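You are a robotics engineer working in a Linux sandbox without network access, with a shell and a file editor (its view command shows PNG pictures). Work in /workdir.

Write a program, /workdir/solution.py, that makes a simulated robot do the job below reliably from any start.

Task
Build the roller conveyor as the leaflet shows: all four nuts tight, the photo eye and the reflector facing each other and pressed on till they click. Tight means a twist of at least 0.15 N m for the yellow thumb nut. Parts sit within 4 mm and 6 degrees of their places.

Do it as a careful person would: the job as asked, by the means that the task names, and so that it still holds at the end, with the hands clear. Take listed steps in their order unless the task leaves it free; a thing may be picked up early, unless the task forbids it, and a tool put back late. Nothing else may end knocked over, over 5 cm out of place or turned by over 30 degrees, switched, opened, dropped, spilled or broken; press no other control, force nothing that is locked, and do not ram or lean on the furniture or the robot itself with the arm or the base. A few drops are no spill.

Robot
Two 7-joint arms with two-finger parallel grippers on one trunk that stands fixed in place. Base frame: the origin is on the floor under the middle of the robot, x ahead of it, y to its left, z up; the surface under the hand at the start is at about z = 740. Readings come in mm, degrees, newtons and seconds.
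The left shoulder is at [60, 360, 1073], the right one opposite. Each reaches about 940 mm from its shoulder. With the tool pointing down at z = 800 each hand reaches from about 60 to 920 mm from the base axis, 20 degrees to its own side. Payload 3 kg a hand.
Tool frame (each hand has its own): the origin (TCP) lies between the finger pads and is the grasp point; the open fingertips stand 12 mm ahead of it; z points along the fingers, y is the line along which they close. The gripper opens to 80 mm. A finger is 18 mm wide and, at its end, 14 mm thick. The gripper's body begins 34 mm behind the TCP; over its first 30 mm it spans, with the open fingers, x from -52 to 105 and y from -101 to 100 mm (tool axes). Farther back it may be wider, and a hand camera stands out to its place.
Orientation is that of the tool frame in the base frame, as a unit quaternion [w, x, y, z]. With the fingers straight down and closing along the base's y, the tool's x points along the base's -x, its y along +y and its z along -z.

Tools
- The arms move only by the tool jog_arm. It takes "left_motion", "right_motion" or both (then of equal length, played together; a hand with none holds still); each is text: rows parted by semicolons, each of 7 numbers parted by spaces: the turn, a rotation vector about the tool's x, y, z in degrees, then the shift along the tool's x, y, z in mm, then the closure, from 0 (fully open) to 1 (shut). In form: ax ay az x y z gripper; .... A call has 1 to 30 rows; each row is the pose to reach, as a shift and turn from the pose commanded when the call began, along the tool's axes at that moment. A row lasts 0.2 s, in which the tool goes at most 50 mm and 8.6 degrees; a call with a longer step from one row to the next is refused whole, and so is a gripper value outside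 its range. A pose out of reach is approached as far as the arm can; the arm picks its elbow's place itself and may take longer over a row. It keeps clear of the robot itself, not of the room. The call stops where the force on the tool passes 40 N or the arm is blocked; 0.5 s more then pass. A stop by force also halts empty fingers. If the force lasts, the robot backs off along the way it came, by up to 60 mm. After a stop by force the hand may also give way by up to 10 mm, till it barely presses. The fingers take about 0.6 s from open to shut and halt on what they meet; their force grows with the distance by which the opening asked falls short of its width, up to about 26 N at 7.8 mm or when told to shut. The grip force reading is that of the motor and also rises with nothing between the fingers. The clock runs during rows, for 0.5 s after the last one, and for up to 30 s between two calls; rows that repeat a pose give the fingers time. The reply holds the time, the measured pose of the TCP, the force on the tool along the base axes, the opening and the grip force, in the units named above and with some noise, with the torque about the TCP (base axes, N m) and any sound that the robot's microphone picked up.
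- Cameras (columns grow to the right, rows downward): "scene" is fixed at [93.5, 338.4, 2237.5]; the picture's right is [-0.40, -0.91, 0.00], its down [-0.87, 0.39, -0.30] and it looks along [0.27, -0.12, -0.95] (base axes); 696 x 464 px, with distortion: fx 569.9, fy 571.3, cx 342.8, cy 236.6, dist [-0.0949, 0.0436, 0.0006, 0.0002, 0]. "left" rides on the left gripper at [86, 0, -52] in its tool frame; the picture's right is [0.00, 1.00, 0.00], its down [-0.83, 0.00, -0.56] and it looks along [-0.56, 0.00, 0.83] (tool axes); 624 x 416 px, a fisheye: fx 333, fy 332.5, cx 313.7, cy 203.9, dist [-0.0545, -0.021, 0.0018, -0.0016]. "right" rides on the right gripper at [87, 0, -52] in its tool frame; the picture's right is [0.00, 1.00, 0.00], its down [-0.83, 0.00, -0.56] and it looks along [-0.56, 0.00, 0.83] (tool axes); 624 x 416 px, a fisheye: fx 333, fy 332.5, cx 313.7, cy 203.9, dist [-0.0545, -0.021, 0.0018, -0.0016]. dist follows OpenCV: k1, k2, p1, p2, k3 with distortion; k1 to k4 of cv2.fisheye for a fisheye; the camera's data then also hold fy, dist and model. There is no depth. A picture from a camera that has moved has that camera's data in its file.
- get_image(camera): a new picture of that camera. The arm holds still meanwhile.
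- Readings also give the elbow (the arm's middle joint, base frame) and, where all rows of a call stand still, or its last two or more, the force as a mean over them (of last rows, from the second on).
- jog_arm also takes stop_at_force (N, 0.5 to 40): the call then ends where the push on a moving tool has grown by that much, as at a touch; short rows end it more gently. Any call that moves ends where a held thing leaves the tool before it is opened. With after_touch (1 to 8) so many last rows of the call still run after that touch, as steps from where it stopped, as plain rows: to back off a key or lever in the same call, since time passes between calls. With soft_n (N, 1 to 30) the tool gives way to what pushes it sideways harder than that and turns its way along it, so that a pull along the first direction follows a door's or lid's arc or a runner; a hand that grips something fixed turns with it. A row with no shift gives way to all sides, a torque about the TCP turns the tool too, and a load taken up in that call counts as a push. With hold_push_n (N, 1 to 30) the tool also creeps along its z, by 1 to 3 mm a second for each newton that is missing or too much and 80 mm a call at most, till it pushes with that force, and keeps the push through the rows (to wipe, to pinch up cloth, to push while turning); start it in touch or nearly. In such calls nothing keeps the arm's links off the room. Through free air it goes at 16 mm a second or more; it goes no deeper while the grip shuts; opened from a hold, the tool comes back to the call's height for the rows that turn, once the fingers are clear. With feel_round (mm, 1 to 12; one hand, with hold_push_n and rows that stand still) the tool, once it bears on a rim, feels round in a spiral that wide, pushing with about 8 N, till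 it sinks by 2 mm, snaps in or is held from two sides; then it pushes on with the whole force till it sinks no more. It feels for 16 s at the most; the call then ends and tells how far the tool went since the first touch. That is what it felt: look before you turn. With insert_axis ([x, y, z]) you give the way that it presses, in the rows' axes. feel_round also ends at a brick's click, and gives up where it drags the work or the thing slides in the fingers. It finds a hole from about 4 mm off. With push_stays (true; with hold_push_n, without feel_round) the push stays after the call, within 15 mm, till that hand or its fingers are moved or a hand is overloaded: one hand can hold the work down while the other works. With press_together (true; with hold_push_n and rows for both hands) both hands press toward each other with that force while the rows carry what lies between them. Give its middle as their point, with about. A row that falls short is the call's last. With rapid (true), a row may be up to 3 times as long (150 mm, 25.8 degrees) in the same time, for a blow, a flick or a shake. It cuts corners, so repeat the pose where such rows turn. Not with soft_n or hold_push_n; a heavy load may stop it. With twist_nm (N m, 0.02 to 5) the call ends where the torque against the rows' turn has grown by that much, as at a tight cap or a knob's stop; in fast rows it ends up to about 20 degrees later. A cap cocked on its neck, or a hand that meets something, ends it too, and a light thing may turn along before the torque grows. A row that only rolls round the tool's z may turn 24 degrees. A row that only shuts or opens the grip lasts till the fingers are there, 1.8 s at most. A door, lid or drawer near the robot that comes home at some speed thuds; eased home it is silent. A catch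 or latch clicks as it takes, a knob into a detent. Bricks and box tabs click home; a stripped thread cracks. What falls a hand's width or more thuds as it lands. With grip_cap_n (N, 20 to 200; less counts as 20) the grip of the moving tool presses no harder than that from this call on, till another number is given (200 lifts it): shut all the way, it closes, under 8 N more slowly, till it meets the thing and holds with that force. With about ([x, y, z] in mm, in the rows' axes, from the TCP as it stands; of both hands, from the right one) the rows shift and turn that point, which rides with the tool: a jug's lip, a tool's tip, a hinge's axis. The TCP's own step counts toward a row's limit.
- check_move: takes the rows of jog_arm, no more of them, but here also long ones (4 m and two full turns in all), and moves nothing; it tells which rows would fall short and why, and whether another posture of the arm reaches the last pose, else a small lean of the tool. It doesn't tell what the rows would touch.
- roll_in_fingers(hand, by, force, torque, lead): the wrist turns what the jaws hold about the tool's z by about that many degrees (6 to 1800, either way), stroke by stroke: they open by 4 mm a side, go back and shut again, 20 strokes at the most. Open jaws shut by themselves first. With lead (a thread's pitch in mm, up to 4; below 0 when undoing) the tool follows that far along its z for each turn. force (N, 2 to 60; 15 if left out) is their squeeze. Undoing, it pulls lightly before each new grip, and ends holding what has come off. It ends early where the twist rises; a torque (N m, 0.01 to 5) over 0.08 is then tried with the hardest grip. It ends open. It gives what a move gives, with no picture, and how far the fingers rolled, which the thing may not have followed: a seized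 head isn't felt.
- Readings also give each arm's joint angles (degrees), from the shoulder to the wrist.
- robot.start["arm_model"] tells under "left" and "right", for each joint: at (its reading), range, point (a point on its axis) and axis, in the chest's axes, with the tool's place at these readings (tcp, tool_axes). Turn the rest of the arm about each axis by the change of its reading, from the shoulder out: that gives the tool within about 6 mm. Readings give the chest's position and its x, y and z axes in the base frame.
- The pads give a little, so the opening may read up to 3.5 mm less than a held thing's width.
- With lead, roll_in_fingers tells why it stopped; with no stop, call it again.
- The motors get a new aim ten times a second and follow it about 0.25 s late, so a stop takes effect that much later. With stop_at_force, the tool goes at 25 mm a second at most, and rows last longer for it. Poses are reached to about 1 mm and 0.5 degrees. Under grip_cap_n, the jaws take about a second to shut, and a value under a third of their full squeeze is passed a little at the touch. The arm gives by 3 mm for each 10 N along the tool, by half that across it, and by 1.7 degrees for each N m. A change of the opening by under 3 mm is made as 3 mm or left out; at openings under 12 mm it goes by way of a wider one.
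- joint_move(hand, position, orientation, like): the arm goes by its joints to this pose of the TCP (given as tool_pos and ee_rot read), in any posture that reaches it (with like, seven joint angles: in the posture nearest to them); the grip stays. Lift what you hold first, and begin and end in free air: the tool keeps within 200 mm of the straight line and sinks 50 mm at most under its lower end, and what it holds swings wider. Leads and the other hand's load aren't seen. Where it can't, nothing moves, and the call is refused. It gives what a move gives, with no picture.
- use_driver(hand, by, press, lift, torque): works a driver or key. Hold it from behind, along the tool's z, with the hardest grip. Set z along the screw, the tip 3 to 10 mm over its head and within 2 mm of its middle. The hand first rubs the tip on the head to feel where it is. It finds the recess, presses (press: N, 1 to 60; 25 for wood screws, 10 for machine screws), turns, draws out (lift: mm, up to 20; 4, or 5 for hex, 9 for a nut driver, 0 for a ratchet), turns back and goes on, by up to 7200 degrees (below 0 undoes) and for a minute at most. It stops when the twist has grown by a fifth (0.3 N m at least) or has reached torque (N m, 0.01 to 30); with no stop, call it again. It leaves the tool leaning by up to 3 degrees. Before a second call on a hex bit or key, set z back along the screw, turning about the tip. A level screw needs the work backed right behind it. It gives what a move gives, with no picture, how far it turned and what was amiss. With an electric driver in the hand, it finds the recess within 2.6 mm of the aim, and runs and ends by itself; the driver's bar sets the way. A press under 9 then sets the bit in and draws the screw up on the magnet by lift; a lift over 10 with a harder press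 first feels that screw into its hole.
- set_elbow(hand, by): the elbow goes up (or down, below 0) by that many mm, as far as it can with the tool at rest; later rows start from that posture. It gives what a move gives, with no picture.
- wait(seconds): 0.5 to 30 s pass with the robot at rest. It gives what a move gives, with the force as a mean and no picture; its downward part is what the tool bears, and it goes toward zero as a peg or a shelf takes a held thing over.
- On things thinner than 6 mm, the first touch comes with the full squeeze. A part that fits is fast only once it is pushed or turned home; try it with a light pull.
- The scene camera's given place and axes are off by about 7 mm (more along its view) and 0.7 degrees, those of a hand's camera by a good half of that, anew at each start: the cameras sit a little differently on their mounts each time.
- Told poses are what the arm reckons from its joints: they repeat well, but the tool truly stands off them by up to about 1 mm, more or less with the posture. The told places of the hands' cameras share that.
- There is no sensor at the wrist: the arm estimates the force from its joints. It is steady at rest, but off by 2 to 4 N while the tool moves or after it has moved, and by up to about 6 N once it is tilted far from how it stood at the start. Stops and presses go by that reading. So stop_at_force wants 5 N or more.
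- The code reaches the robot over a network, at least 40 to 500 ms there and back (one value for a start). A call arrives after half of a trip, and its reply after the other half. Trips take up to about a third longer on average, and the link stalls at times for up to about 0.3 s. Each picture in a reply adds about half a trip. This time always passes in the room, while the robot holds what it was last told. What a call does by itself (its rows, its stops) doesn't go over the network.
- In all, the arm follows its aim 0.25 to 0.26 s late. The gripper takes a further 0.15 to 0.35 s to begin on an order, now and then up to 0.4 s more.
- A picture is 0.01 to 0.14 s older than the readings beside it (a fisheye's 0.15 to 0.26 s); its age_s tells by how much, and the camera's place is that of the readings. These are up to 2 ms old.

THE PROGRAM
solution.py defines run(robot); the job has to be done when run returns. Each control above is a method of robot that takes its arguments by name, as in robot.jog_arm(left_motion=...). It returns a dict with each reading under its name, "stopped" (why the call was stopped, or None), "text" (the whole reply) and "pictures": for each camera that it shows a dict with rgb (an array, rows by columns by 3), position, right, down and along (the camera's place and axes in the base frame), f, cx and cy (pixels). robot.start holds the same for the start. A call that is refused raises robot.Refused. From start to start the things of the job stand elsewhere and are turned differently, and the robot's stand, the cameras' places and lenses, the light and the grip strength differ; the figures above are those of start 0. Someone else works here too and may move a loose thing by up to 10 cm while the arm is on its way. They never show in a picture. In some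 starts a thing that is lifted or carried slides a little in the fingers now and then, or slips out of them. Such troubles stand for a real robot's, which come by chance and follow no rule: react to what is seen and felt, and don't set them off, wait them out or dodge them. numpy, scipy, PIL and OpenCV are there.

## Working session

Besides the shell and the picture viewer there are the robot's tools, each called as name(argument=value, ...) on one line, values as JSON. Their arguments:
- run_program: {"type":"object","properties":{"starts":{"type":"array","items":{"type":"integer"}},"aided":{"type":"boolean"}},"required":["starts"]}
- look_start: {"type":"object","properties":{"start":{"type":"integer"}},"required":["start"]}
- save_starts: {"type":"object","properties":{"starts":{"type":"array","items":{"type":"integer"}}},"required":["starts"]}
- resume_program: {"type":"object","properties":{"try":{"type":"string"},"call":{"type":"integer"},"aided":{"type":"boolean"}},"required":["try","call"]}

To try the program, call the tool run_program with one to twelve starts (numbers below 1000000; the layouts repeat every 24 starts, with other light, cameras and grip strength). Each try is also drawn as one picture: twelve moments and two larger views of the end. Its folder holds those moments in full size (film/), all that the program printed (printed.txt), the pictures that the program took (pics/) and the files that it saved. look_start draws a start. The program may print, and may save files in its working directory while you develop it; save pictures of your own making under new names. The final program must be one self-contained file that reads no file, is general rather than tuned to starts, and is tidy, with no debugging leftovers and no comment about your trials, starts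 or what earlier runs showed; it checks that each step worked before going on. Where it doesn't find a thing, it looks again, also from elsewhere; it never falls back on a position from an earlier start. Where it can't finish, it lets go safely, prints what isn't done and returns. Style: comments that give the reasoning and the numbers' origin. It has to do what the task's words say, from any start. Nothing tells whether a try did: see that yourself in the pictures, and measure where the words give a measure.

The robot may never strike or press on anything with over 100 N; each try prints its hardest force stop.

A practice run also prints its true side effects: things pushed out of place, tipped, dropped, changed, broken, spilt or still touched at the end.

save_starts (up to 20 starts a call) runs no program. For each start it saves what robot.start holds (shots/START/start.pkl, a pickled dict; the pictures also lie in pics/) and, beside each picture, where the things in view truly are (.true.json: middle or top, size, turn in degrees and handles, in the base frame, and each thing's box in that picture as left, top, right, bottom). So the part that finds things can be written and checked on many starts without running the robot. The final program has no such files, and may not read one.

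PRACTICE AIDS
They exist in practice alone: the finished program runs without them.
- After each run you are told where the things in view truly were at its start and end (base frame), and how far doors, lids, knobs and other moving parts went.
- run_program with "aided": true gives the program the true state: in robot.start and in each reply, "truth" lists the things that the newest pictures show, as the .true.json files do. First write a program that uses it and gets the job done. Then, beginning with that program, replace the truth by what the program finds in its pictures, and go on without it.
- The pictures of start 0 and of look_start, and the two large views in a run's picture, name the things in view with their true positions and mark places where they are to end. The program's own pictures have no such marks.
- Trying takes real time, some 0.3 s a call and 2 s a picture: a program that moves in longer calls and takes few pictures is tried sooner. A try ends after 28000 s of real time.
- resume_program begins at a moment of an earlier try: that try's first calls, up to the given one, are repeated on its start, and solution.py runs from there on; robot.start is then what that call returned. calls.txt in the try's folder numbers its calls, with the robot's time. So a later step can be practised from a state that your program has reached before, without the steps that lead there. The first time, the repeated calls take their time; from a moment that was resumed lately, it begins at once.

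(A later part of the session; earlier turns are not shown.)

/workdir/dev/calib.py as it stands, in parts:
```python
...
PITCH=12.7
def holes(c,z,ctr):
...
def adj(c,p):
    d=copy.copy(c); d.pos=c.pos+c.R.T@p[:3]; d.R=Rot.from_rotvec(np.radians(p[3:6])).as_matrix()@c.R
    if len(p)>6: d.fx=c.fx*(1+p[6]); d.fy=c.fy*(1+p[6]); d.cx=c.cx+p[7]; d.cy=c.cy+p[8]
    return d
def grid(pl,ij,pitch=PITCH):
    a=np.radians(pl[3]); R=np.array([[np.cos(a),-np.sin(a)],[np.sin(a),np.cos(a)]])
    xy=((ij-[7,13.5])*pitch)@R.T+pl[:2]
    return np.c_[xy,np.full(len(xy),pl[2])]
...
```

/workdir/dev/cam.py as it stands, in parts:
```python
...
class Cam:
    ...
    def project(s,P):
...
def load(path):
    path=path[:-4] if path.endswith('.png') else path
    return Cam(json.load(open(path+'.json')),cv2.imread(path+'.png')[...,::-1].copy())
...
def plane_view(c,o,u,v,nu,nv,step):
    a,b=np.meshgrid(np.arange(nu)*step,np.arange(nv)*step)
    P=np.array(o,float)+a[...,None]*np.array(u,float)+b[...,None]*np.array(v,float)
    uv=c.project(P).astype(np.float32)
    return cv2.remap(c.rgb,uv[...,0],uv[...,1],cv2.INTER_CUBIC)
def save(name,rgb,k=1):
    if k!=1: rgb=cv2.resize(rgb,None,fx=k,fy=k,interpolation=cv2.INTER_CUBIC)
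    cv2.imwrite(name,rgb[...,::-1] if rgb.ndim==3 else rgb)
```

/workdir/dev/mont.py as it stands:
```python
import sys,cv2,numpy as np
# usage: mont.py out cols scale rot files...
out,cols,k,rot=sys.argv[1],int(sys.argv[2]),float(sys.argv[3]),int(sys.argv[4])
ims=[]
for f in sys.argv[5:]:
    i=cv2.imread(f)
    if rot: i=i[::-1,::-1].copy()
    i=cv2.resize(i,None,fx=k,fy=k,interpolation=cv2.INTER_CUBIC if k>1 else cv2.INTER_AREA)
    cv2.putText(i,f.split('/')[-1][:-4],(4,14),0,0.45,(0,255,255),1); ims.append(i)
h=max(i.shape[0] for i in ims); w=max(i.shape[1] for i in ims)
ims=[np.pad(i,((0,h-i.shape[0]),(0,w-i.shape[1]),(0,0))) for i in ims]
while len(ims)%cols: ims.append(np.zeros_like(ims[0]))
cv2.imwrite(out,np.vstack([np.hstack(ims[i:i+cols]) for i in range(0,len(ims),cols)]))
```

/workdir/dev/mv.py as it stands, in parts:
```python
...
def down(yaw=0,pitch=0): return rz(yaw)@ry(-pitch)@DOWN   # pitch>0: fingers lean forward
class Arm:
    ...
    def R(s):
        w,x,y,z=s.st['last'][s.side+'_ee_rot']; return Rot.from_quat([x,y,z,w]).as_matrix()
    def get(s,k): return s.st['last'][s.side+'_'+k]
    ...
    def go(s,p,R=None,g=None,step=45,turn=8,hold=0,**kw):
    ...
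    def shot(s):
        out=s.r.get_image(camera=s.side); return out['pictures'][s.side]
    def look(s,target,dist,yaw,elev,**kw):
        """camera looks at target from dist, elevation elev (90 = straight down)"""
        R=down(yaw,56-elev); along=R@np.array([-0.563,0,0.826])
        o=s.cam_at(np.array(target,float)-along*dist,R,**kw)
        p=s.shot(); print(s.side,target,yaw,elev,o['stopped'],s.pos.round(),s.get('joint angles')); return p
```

```bash
cd /workdir/dev; cat > reg.py <<'EOF'
from calib import *
np.set_printoptions(suppress=True)
def register(c,pl,vp):
    """camera in the plate's frame"""
    vp=np.array(vp,float)
    for it in range(4):
        P,uv=holes(adj(c,vp),pl[2],pl[:2])
        a=np.radians(pl[3]); Rm=np.array([[np.cos(a),-np.sin(a)],[np.sin(a),np.cos(a)]])
        ij=((P[:,:2]-pl[:2])@Rm)/PITCH+[7,13.5]
        r=np.round(ij)
        ok=(np.abs(ij-r).max(1)<(0.3 if it==0 else 0.1))&(r[:,0]>=0)&(r[:,0]<=14)&(r[:,1]>=0)&(r[:,1]<=27)
        s=least_squares(lambda x:(adj(c,x).project(grid(pl,r[ok]))-uv[ok]).ravel(),vp,loss='soft_l1',f_scale=0.3); vp=s.x
    d=adj(c,vp); Rz=Rot.from_euler('z',pl[3],degrees=True).as_matrix()
    d.pos=Rz.T@(d.pos-pl[:3]); d.R=d.R@Rz
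    d.obs=(r[ok],uv[ok]); d.raw=c
    return d,vp,ok.sum(),np.std(s.fun)
if __name__=='__main__':
    import pickle
    pl=np.array([565.25,55.26,751.3,0.1]); V={}
    for n in '027 029 032 034 037 039 042 044 046'.split():
        V['a'+n],*r=register(load(f'/workdir/runs/004_start0/pics/{n}_left'),pl,[-1.66,0.9,1.67,-0.45,-0.15,0.1]); print(n,*r)
    D='/workdir/runs/005_start0/pics/'
    for n in '004 006 009 011 014 017 019'.split():
        V['l'+n],*r=register(load(D+n+'_left'),pl,[-1.66,0.9,1.67,-0.45,-0.15,0.1]); print(n,*r)
    for n in '023 026 028 031 033 036 038'.split():
        V['r'+n],*r=register(load(D+n+'_right'),pl,[-1.5,5,4,-0.15,0,0]); print(n,*r)
    pickle.dump(V,open('views0.pkl','wb'))
    for side in 'lr':
        obs=[(v.raw,*v.obs) for k,v in V.items() if k[0]==side]
        def f(x): return np.concatenate([(adj(c,x[4:]).project(grid(x[:4],ij))-uv).ravel() for c,ij,uv in obs])
        s=least_squares(f,np.r_[pl,np.zeros(6)],loss='soft_l1',f_scale=0.5); print(side,s.x.round(2),np.std(s.fun))
    # bar top height
    for z in range(54,72,1):
        ims=[plane_view(V[k],(75,180,z),(0,-1,0),(-1,0,0),720,300,0.5).astype(float).mean(2) for k in ['l004','l006','l009','l011','l014','l017']]
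        g=[ni.gaussian_gradient_magnitude(np.log(i+10),1.5) for i in ims]
        m=np.mean(g,0); print(z,(m[30:66]**2).mean()*1e4,(m[234:270]**2).mean()*1e4)
EOF
python3 reg.py
```

```text
027 [-0.90819561  1.39289737  1.8644982  -0.64788652  0.08972424 -0.019672  ] 264 0.20449547648442049
029 [-0.35571508  1.22579092  1.94176772 -0.57351015  0.11346696 -0.00162991] 298 0.1832290524205546
032 [-1.35565901  0.18469342  1.03543837 -0.57809029  0.04246354  0.01509844] 275 0.19824435476245914
034 [-0.9750424   0.80995194  1.99372759 -0.59295225  0.04857156 -0.02553879] 273 0.15543237519430367
037 [-0.89424151  1.31469653  1.74521842 -0.61598752  0.02321103  0.02189453] 206 0.1455546468349076
039 [-1.05615884  0.98776804  1.66737914 -0.59695188  0.03888487 -0.0253736 ] 223 0.1356993826759829
042 [-1.22265145  0.86018539  1.98644469 -0.44077247 -0.07129873  0.01335768] 238 0.17022033422677652
044 [-1.47650983  0.91515015  1.66801158 -0.49417689 -0.07368346 -0.00369749] 233 0.1760676649804054
046 [-0.94982455  0.95120386  1.5799498  -0.51779327 -0.10163931  0.03721739] 216 0.1109045236526567
004 [-1.08389413  0.88348476  1.66853495 -0.43501492 -0.00611273  0.0165678 ] 290 0.18434873139180757
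006 [-1.7562284   0.84186093  1.53489267 -0.45148242 -0.14614132  0.0072261 ] 267 0.15791526251127022
009 [-1.42330511  0.4467593   1.413332   -0.47293802 -0.18092025  0.10855823] 263 0.11500469312028337
011 [-1.2121174   1.6014747   2.00489185 -0.58459766 -0.08849533  0.09208813] 289 0.1262507528358494
014 [-0.4294521   1.24602093  1.77373921 -0.55689576  0.08884171 -0.06418411] 286 0.14100315193549084
017 [-1.0832275   1.54194194  1.59557595 -0.5236716   0.01021693 -0.11057373] 314 0.23314619377385562
019 [-2.24523861  0.48273823  1.49895392 -0.30711084 -0.2600383  -0.14158968] 156 0.19099152197818947
023 [-1.11475271  3.98324429  2.87102842 -0.01090887  0.01790699  0.21594988] 290 0.16809718945856925
026 [-1.64295633  4.72590373  3.46616626 -0.21304441 -0.14275099  0.18348884] 276 0.10128911374919614
028 [-2.44021804  5.19155801  4.20685995 -0.17378637 -0.29058724 -0.02196729] 268 0.1585301224872036
031 [-2.48325801  3.37452422  2.90891749 -0.00343409  0.0774271  -0.03498375] 280 0.12469000570977345
033 [-1.84646551  4.80668685  3.97922709 -0.17690242  0.11438785  0.11313034] 291 0.14791682776675513
036 [-1.68813035  6.47627645  3.51952021 -0.276221   -0.02557073  0.17006972] 287 0.15516019686610577
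038 [-3.86190608  4.43101811  3.85552934 -0.03449776 -0.30377952 -0.11151077] 173 0.15189916996255287
l [565.25  55.27 751.35   0.21  -1.67   0.91   1.66  -0.45  -0.15   0.1 ] 0.3495686561754113
r [566.12  55.07 752.62  -1.34   0.1    5.76   2.47  -0.18   0.52  -1.22] 0.4502236670666897
54 18.055683008790414 28.277404776329302
55 19.817335305785 30.694113064667146
56 21.773102431701687 32.852658292382635
57 22.647895829119694 34.68675614021612
58 22.237263003499606 35.89763893759405
59 21.03637636172649 36.41785627323641
60 19.777447077527242 36.27137214664202
61 18.846847477957475 35.53254344103081
62 18.229868746986497 34.477632647924665
63 17.77058628752094 33.13541284015568
64 17.300157000562823 31.749710261578375
65 16.884400971165736 30.645726032372075
66 16.60600843679586 29.89859817936635
67 16.394897716216928 29.725913762204797
68 16.203480375140007 29.97187860315869
69 16.004779238726982 30.358023081195835
70 15.766249244652114 30.84724807086314
71 15.36481796566319 31.4474119241734
```

```bash
cd /workdir/dev; cat > m1.py <<'EOF'
from reg import *
import pickle
V=pickle.load(open('views0.pkl','rb'))
def ruler(im,o,step,every=10):
    im=im.copy(); h,w=im.shape[:2]
    for y in range(int(np.floor(o[1]/every))*every,int(o[1]-w*step),-every):
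        u=int(round((o[1]-y)/step)); cv2.line(im,(u,0),(u,8),(255,0,0),1); cv2.putText(im,str(y),(u-10,20),0,0.35,(255,0,0),1)
    for x in range(int(np.floor(o[0]/every))*every,int(o[0]-h*step),-every):
        v=int(round((o[0]-x)/step)); cv2.line(im,(0,v),(8,v),(255,0,0),1); cv2.putText(im,str(x),(10,v+4),0,0.35,(255,0,0),1)
    return im
if __name__=='__main__':
    ims=[]
    for k,o in [('a032',(-30,185,58)),('a027',(-30,185,58)),('a034',(75,185,58)),('a029',(75,185,58))]:
        ims.append(ruler(plane_view(V[k],o,(0,-1,0),(-1,0,0),1850,225,0.2),o,0.2))
    save('../view/a.png',np.vstack(ims))
EOF
python3 m1.py
```

```text
(no output)
```

View /workdir/view/a.png

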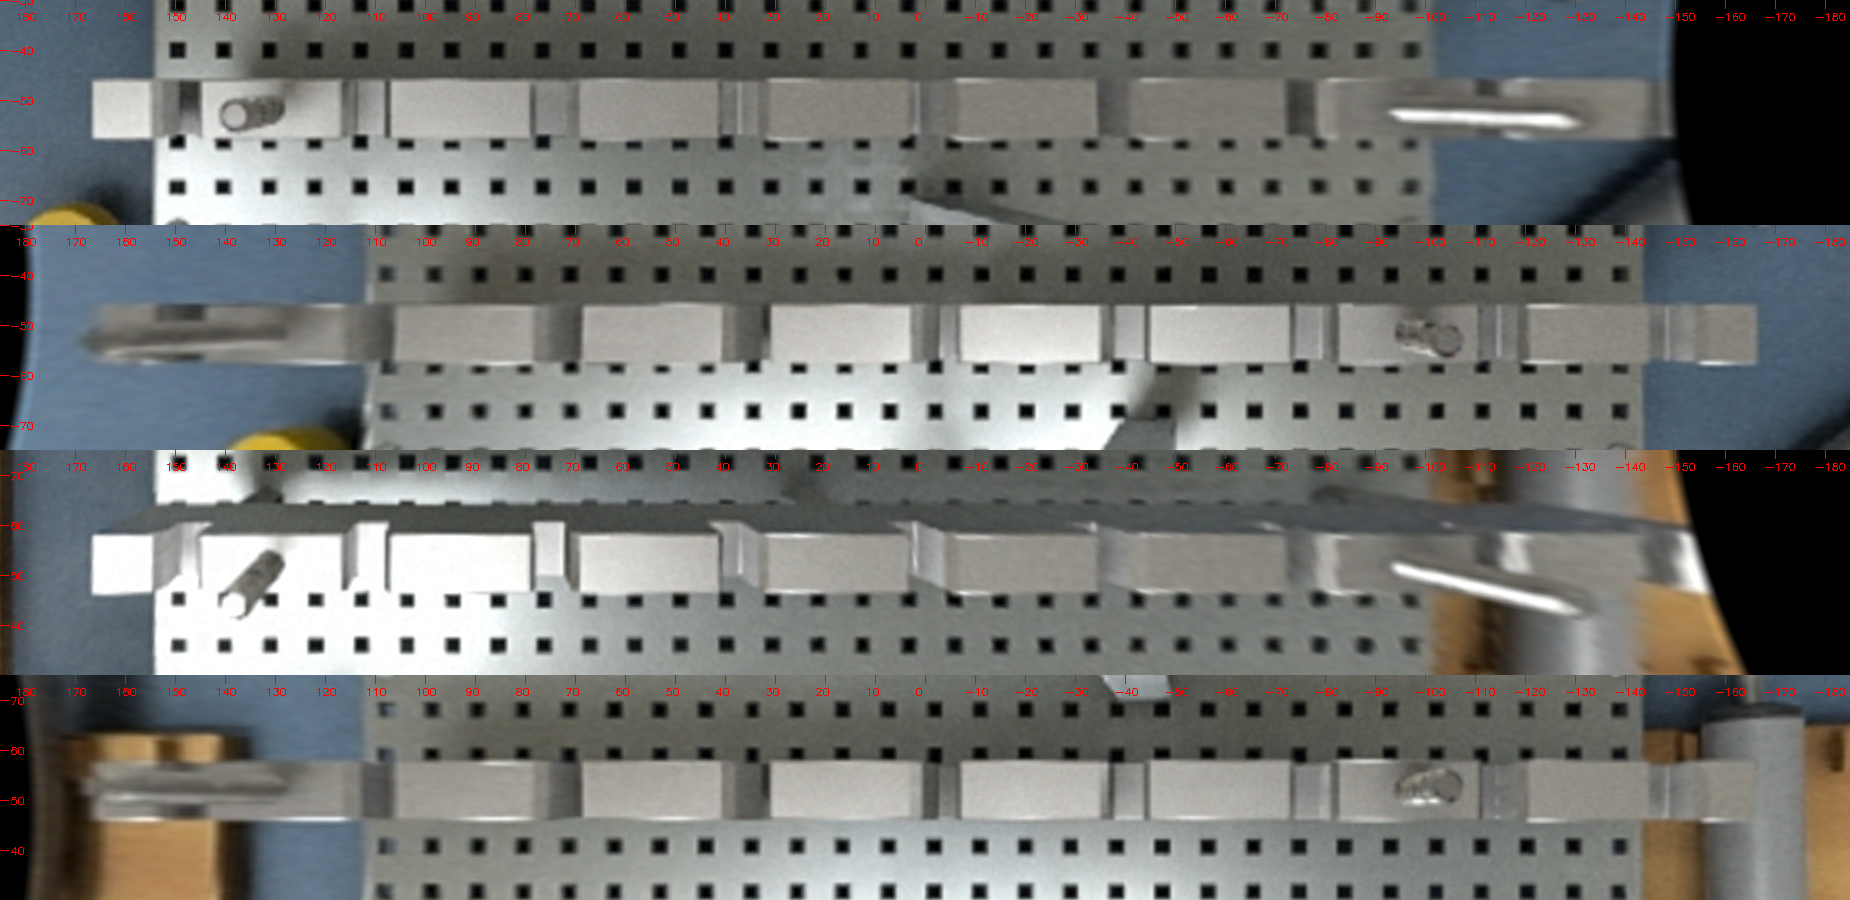

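```bash
cd /workdir/dev; cat > m2.py <<'EOF'
from m1 import *
ims=[]
for k,X,y0 in [('a042',-58,20),('a046',-58,190),('a042',46,20),('a042',-52,20),('a042',-82,50),('a042',82,50)]:
    o=(X,y0,105); im=plane_view(V[k],o,(0,-1,0),(0,0,-1),930,560,0.2)
    im=ruler(im,(105,y0),0.2); cv2.putText(im,f'{k} X={X}',(700,540),0,0.7,(255,255,0),2); ims.append(im)
save('../view/a.png',np.vstack([np.hstack(ims[i:i+2]) for i in (0,2,4)]))
EOF
python3 m2.py
```

```text
(no output)
```

View /workdir/view/a.png

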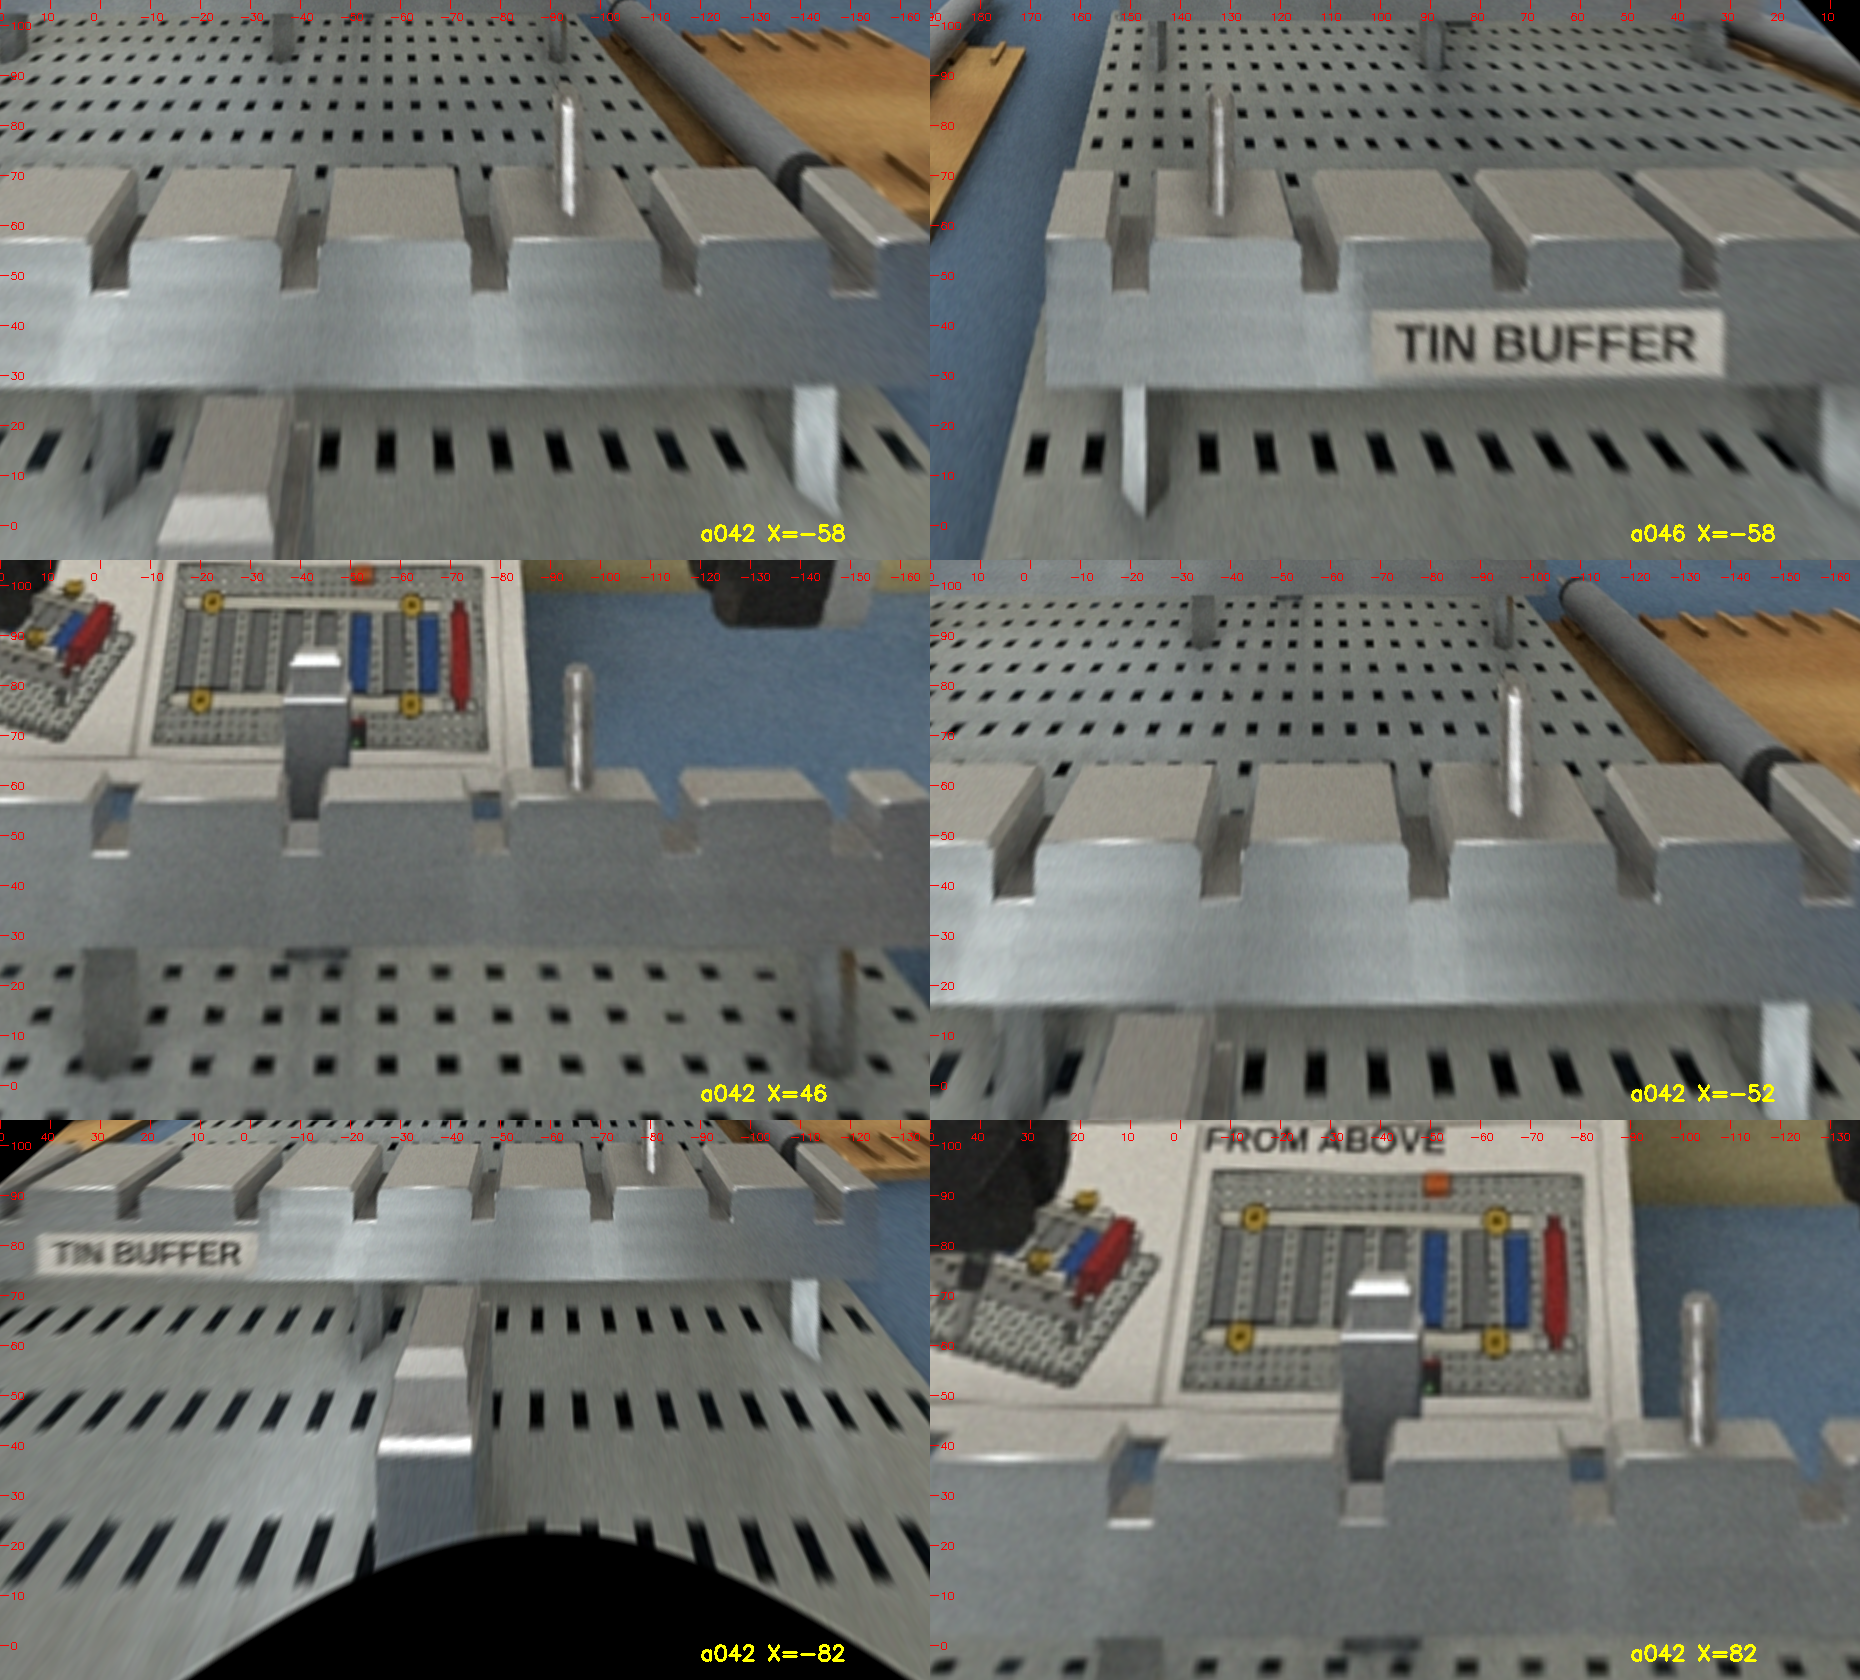

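```bash
cd /workdir; cat > solution.py <<'EOF'
import sys; sys.path.insert(0,'/workdir/dev')
from mv import *
def run(robot):
    st={'last':robot.start}
    L=Arm(robot,'left',st); R=Arm(robot,'right',st)
    def rep(): print('RP',list(R.pos),R.get('ee_rot'),R.get('width'))
    R.go([480,-150,1000],down(0))
    for T,d,el in [([480,-150,1040],270,10),([480,-150,1130],330,10)]:
        for yaw in (0,90):
            R.go([480,-150,1000],down(yaw)); L.look(T,d,-90,el); rep()
    R.go([480,-150,1000],down(90),g=0.75,hold=3); L.look([480,-150,1020],200,-90,5); rep(); R.shot()
    R.go([480,-150,1000],down(0),hold=1); L.shot(); rep()
    R.go([480,-150,1000],down(45),g=1,hold=3); L.shot(); rep(); R.shot()
    R.go([480,-150,1000],down(-90),g=0,hold=3); L.shot(); rep(); R.shot()
    R.go([450,-400,1050],down(0))
    L.go([450,200,1000],down(0))
    for yaw,el,d in [(0,80,130),(0,40,140),(-60,30,170),(-90,60,135),(-135,45,140)]:
        L.look([483,15,815],d,yaw,el)
    L.go([450,300,950],down(0))
    for T in ([394,300,748],[541,483,751],[610,350,760],[319,250,750]):
        for yaw,el,d in [(0,85,135),(0,25,200),(-90,45,150)]:
            L.look(T,d,yaw,el)
        L.go(L.pos+[0,0,60])
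    # joint_move: timing and reply
    t=st['last']['t']
    o=robot.joint_move(hand='left',position=[550,100,950],orientation=[0,0,1,0],like=[15,10,15,120,0,50,30]); print(o['t']-t,o['text'])
    o=robot.check_move(left_motion='0 0 0 -400 0 0 0'); print(o)
EOF
```

```text
(no output)
```

run_program(starts=[0])

```text
start 0: the program ran to its end; ended at 104 s after 68 calls; force stops 2, the hardest at 55 N; side effects: none; picture: runs/006_start0/film.png
truly, at the start (base frame, mm): grey roller middle [755.0, 474.0, 751.0], turned 166.0 degrees; grey roller middle [534.0, -408.0, 751.0], turned 159.0 degrees; grey roller middle [626.0, 326.0, 759.0], turned -90.0 degrees; grey roller middle [541.0, 483.0, 751.0], turned -25.0 degrees; grey roller middle [597.0, -150.0, 759.0], turned -88.0 degrees; blue roller middle [595.0, 391.0, 759.0], turned -90.0 degrees; grey roller middle [480.0, -199.0, 751.0], turned -143.0 degrees; blue roller middle [761.0, -308.0, 751.0], turned 16.0 degrees; white guide rail middle [319.0, 144.0, 748.0], turned -91.0 degrees; white guide rail middle [437.0, 62.0, 748.0], turned -92.0 degrees; red end stop middle [397.0, -172.0, 764.0], turned -176.0 degrees; yellow thumb nut middle [471.0, 257.0, 748.0], turned 10.0 degrees; yellow thumb nut middle [394.0, 300.0, 748.0], turned -38.0 degrees; yellow thumb nut middle [431.0, 448.0, 748.0], turned 47.0 degrees; yellow thumb nut middle [373.0, 177.0, 748.0], turned -38.0 degrees; black photo eye middle [329.0, -81.0, 752.0], turned 20.0 degrees
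truly, at the end (base frame, mm): grey roller middle [755.0, 474.0, 751.0], turned 166.0 degrees; grey roller middle [534.0, -408.0, 751.0], turned 159.0 degrees; grey roller middle [626.0, 326.0, 759.0], turned -90.0 degrees; grey roller middle [541.0, 483.0, 751.0], turned -25.0 degrees; grey roller middle [597.0, -150.0, 759.0], turned -88.0 degrees; blue roller middle [595.0, 391.0, 759.0], turned -90.0 degrees; grey roller middle [480.0, -199.0, 751.0], turned -143.0 degrees; blue roller middle [761.0, -308.0, 751.0], turned 16.0 degrees; white guide rail middle [319.0, 144.0, 748.0], turned -91.0 degrees; white guide rail middle [437.0, 62.0, 748.0], turned -92.0 degrees; red end stop middle [397.0, -172.0, 764.0], turned -176.0 degrees; yellow thumb nut middle [471.0, 257.0, 748.0], turned 10.0 degrees; yellow thumb nut middle [394.0, 300.0, 748.0], turned -38.0 degrees; yellow thumb nut middle [431.0, 448.0, 748.0], turned 47.0 degrees; yellow thumb nut middle [373.0, 177.0, 748.0], turned -38.0 degrees; black photo eye middle [329.0, -81.0, 752.0], turned 20.0 degrees
.  56. 891.] [-26.4, 16.4, 55.8, 150.7, -20.6, -2.3, -13.9]
left [483, 15, 815] -90 60 None [484.   2. 874.] [-4.4, 27.6, 45.7, 122.6, -32.3, 45.0, -27.0]
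left [483, 15, 815] -135 45 None [487.  18. 879.] [-25.0, 36.0, 61.5, 125.4, -31.0, 42.5, -78.9]
left [394, 300, 748] 0 85 None [432. 300. 795.] [-122.2, -28.5, 133.3, 138.0, 29.9, 56.4, -15.5]
left [394, 300, 748] 0 25 None [328. 300. 828.] [-45.9, -41.9, 102.2, 173.2, 127.0, 25.1, -63.1]
left [394, 300, 748] -90 45 None [394. 311. 819.] [-75.8, -57.0, 96.8, 159.3, 91.0, 65.8, -145.2]
left [541, 483, 751] 0 85 None [579. 482. 798.] [-132.0, -80.4, 104.8, 101.1, 60.7, 92.7, -48.1]
left [541, 483, 751] 0 25 None [459. 484. 834.] [-99.9, -67.2, 101.5, 157.9, 126.1, 61.3, -91.9]
left [541, 483, 751] -90 45 None [542. 496. 822.] [-121.5, -81.3, 97.3, 127.6, 91.4, 89.4, -158.8]
left [610, 350, 760] 0 85 None [647. 350. 806.] [-129.1, -83.9, 102.1, 85.1, 66.8, 103.3, -32.9]
left [610, 350, 760] 0 25 None [529. 351. 843.] [-81.2, -81.0, 103.3, 150.1, 125.9, 58.2, -62.7]
left [610, 350, 760] -90 45 None [610. 362. 831.] [-110.9, -82.3, 96.6, 119.8, 93.0, 89.0, -140.8]
left [319, 250, 750] 0 85 None [356. 250. 797.] [-74.0, -79.0, 101.0, 144.5, 75.4, 97.8, -36.8]
left [319, 250, 750] 0 25 None [293. 250. 816.] [-32.5, -71.8, 100.6, 173.8, 100.3, 68.4, -26.6]
left [319, 250, 750] -90 45 None [320. 262. 821.] [-48.8, -67.9, 95.1, 171.0, 100.1, 74.2, -132.4]
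4.6000000000000085 t: 103.9
left_tool_pos: [550.1, 100.0, 949.9]
left_ee_rot: [-0.001, 0.0, 1.0, 0.001]
left_ft_force: [-1.1, 0.1, -0.8]
left_moment: [0.0, 0.0, 0.23]
left_width: 79.9
left_grasp_force: 0.0
left_joint angles: [13.7, 10.4, 14.5, 124.7, -3.7, 45.3, 30.7]
left_elbow: [186.9, 308.0, 1369.1]
right_tool_pos: [443.4, -400.3, 1049.0]
right_ee_rot: [-0.01, 0.016, 1.0, 0.002]
right_ft_force: [0.0, 2.2, -0.2]
right_moment: [-0.22, 0.13, -0.01]
right_width: 79.6
right_grasp_force: 0.0
right_joint angles: [7.6, -27.2, -13.0, 148.6, -6.7, 59.3, 1.3]
right_elbow: [-9.9, -387.8, 1390.9]
chest position: [0.2, 0.1, 1073.0]
chest axes: [[1.0, 0.0, 0.0], [0.0, 1.0, 0.0], [0.0, 0.0, 1.0]]
stops so far: 2, the hardest at 55 N
{'stopped': None, 'text': 'left hand would fall short: row 1 (row 1: the arm is stretched; short by 131.0 mm and 0.0 degrees; no clear posture reaches the last pose from here)', 'left hand would fall short': 'row 1 (row 1: the arm is stretched; short by 131.0 mm and 0.0 degrees; no clear posture reaches the last pose from here)', 'pictures': {}}
```

```bash
cd /workdir; head -18 runs/006_start0/printed.txt; P=runs/006_start0/pics; ls $P/*.png | xargs -n1 basename | tr '\n' ' '; F=$(ls $P/*.png | tail -n +4 | head -12);  python3 dev/mont.py view/a.png 3 1 1 $F
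```

```text
left [480, -150, 1040] -90 10 None [ 480.   19. 1112.] [50.9, -11.9, -18.7, 134.1, 53.9, 43.9, -94.5]
RP [np.float64(480.0), np.float64(-149.9), np.float64(999.8)] [0.0, 0.001, 1.0, 0.0] 79.9
left [480, -150, 1040] -90 10 None [ 480.   19. 1111.] [50.8, -11.9, -18.7, 134.1, 54.1, 43.7, -94.4]
RP [np.float64(480.3), np.float64(-150.4), np.float64(999.6)] [0.0, -0.706, 0.708, -0.001] 79.9
left [480, -150, 1130] -90 10 None [ 479.   78. 1212.] [44.7, -22.3, -19.5, 130.0, 41.0, 56.4, -84.2]
RP [np.float64(479.9), np.float64(-149.7), np.float64(1000.0)] [-0.001, -0.003, 1.0, -0.002] 79.9
left [480, -150, 1130] -90 10 None [ 480.   78. 1211.] [44.7, -22.1, -19.4, 130.0, 41.4, 56.0, -83.7]
RP [np.float64(480.0), np.float64(-150.0), np.float64(1000.3)] [0.002, 0.707, -0.707, -0.002] 79.9
left [480, -150, 1020] -90 5 None [ 480.  -46. 1070.] [54.4, -2.2, -16.3, 130.4, 71.7, 39.6, -106.0]
RP [np.float64(480.3), np.float64(-150.3), np.float64(1000.2)] [0.003, -0.707, 0.707, 0.0] 20.1
RP [np.float64(479.6), np.float64(-149.7), np.float64(999.6)] [0.002, -0.001, 1.0, -0.001] 20.1
RP [np.float64(485.0), np.float64(-151.6), np.float64(999.3)] [-0.021, -0.29, 0.957, -0.003] 0.0
RP [np.float64(472.9), np.float64(-140.2), np.float64(999.6)] [0.022, 0.157, 0.987, -0.004] 79.6
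left [483, 15, 815] 0 80 None [517.  13. 862.] [24.0, 31.7, 10.5, 104.7, 8.5, 64.4, 28.7]
left [483, 15, 815] 0 40 None [472.  15. 878.] [43.3, 13.6, -4.0, 136.9, -28.2, 19.2, 65.6]
left [483, 15, 815] -60 30 None [459.  56. 891.] [-26.4, 16.4, 55.8, 150.7, -20.6, -2.3, -13.9]
left [483, 15, 815] -90 60 None [484.   2. 874.] [-4.4, 27.6, 45.7, 122.6, -32.3, 45.0, -27.0]
left [483, 15, 815] -135 45 None [487.  18. 879.] [-25.0, 36.0, 61.5, 125.4, -31.0, 42.5, -78.9]
000_left.png 000_right.png 000_scene.png 005_left.png 008_left.png 012_left.png 016_left.png 019_left.png 020_right.png 023_left.png 025_left.png 026_right.png 029_left.png 030_right.png 035_left.png 037_left.png 040_left.png 042_left.png 044_left.png 048_left.png 051_left.png 053_left.png 057_left.png 060_left.png 062_left.png 066_left.png 069_left.png 071_left.png 075_left.png 078_left.png 080_left.png 
```

View /workdir/view/a.png

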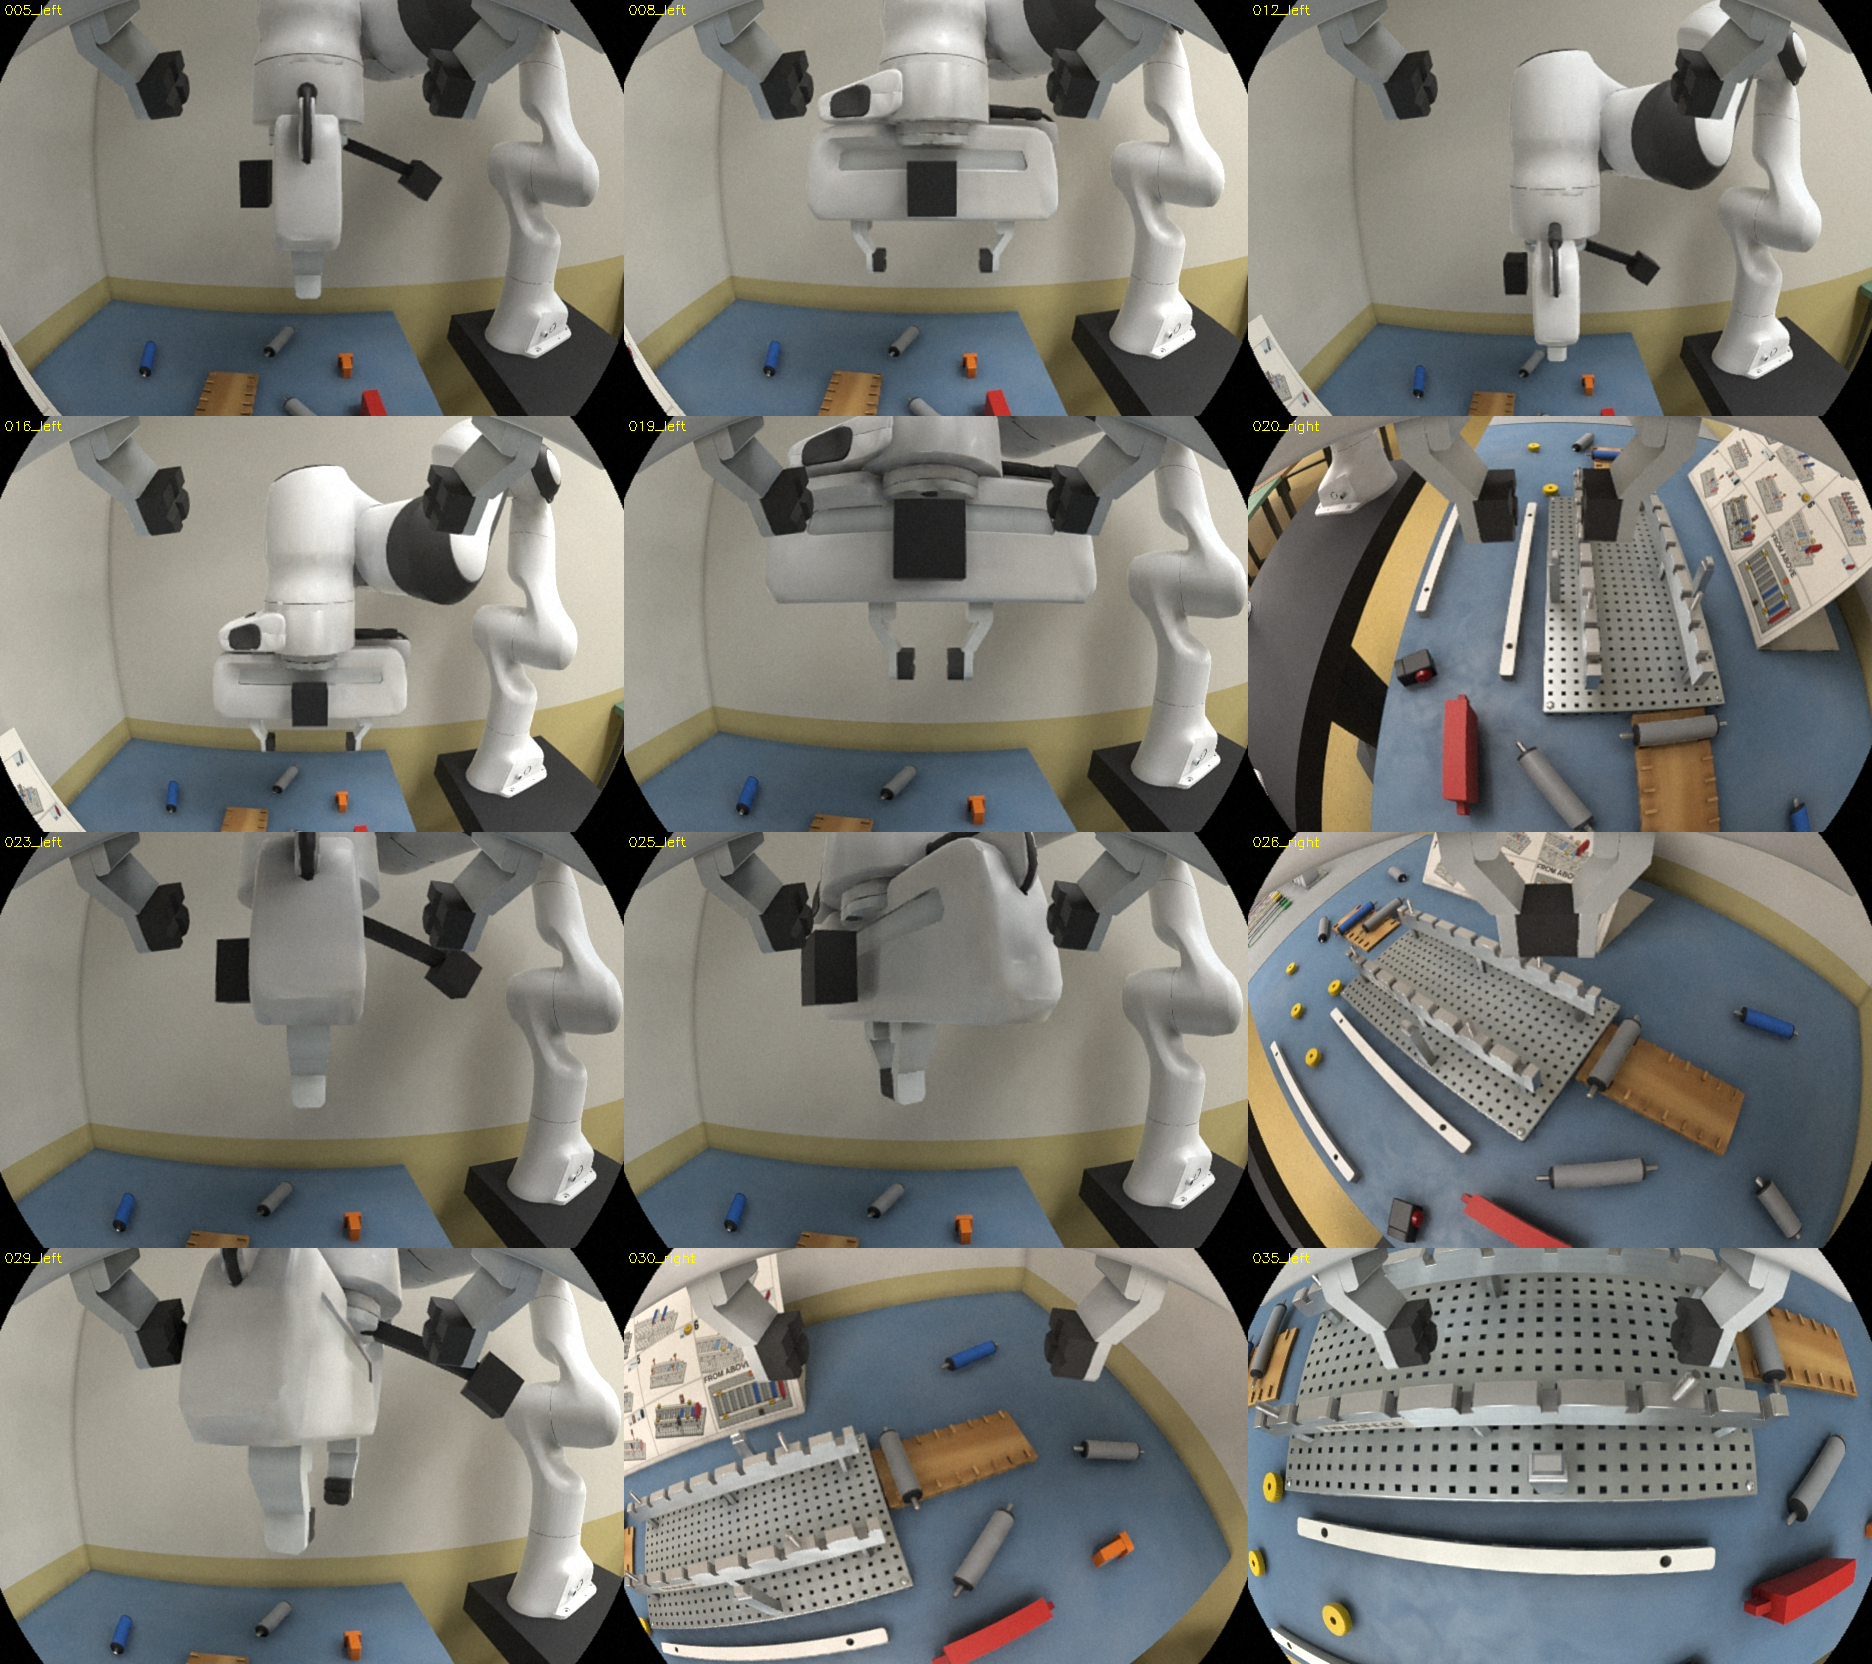

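```bash
cd /workdir/dev; cat > m3.py <<'EOF'
from m1 import *
D='/workdir/runs/006_start0/pics/'
cp=np.array([-1.2,0.9,1.67,-0.5,-0.05,0.0])
ims=[]
T=np.array([480,-150,1000.])
for n,dy,lab in [('005',0,'side y=0'),('008',20,'back, x=-20'),('019',0,'back x=0'),('023',20,'side y=20')]:
    c=adj(load(D+n+'_left'),cp)
    o=T+[130,dy,170]; im=plane_view(c,o,(-1,0,0),(0,0,-1),930,700,0.28)
    im=ruler(im,(170,130),0.28); cv2.putText(im,lab,(700,680),0,0.7,(255,255,0),2); ims.append(im)
save('../view/a.png',np.vstack([np.hstack(ims[i:i+2]) for i in (0,2)]))
EOF
python3 m3.py; cd ..; P=runs/006_start0/pics;  python3 dev/mont.py view/b.png 3 1 1 $P/048_left.png $P/051_left.png $P/053_left.png $P/057_left.png $P/060_left.png $P/062_left.png $P/066_left.png $P/069_left.png $P/071_left.png $P/075_left.png $P/078_left.png $P/080_left.png
```

```text
(no output)
```

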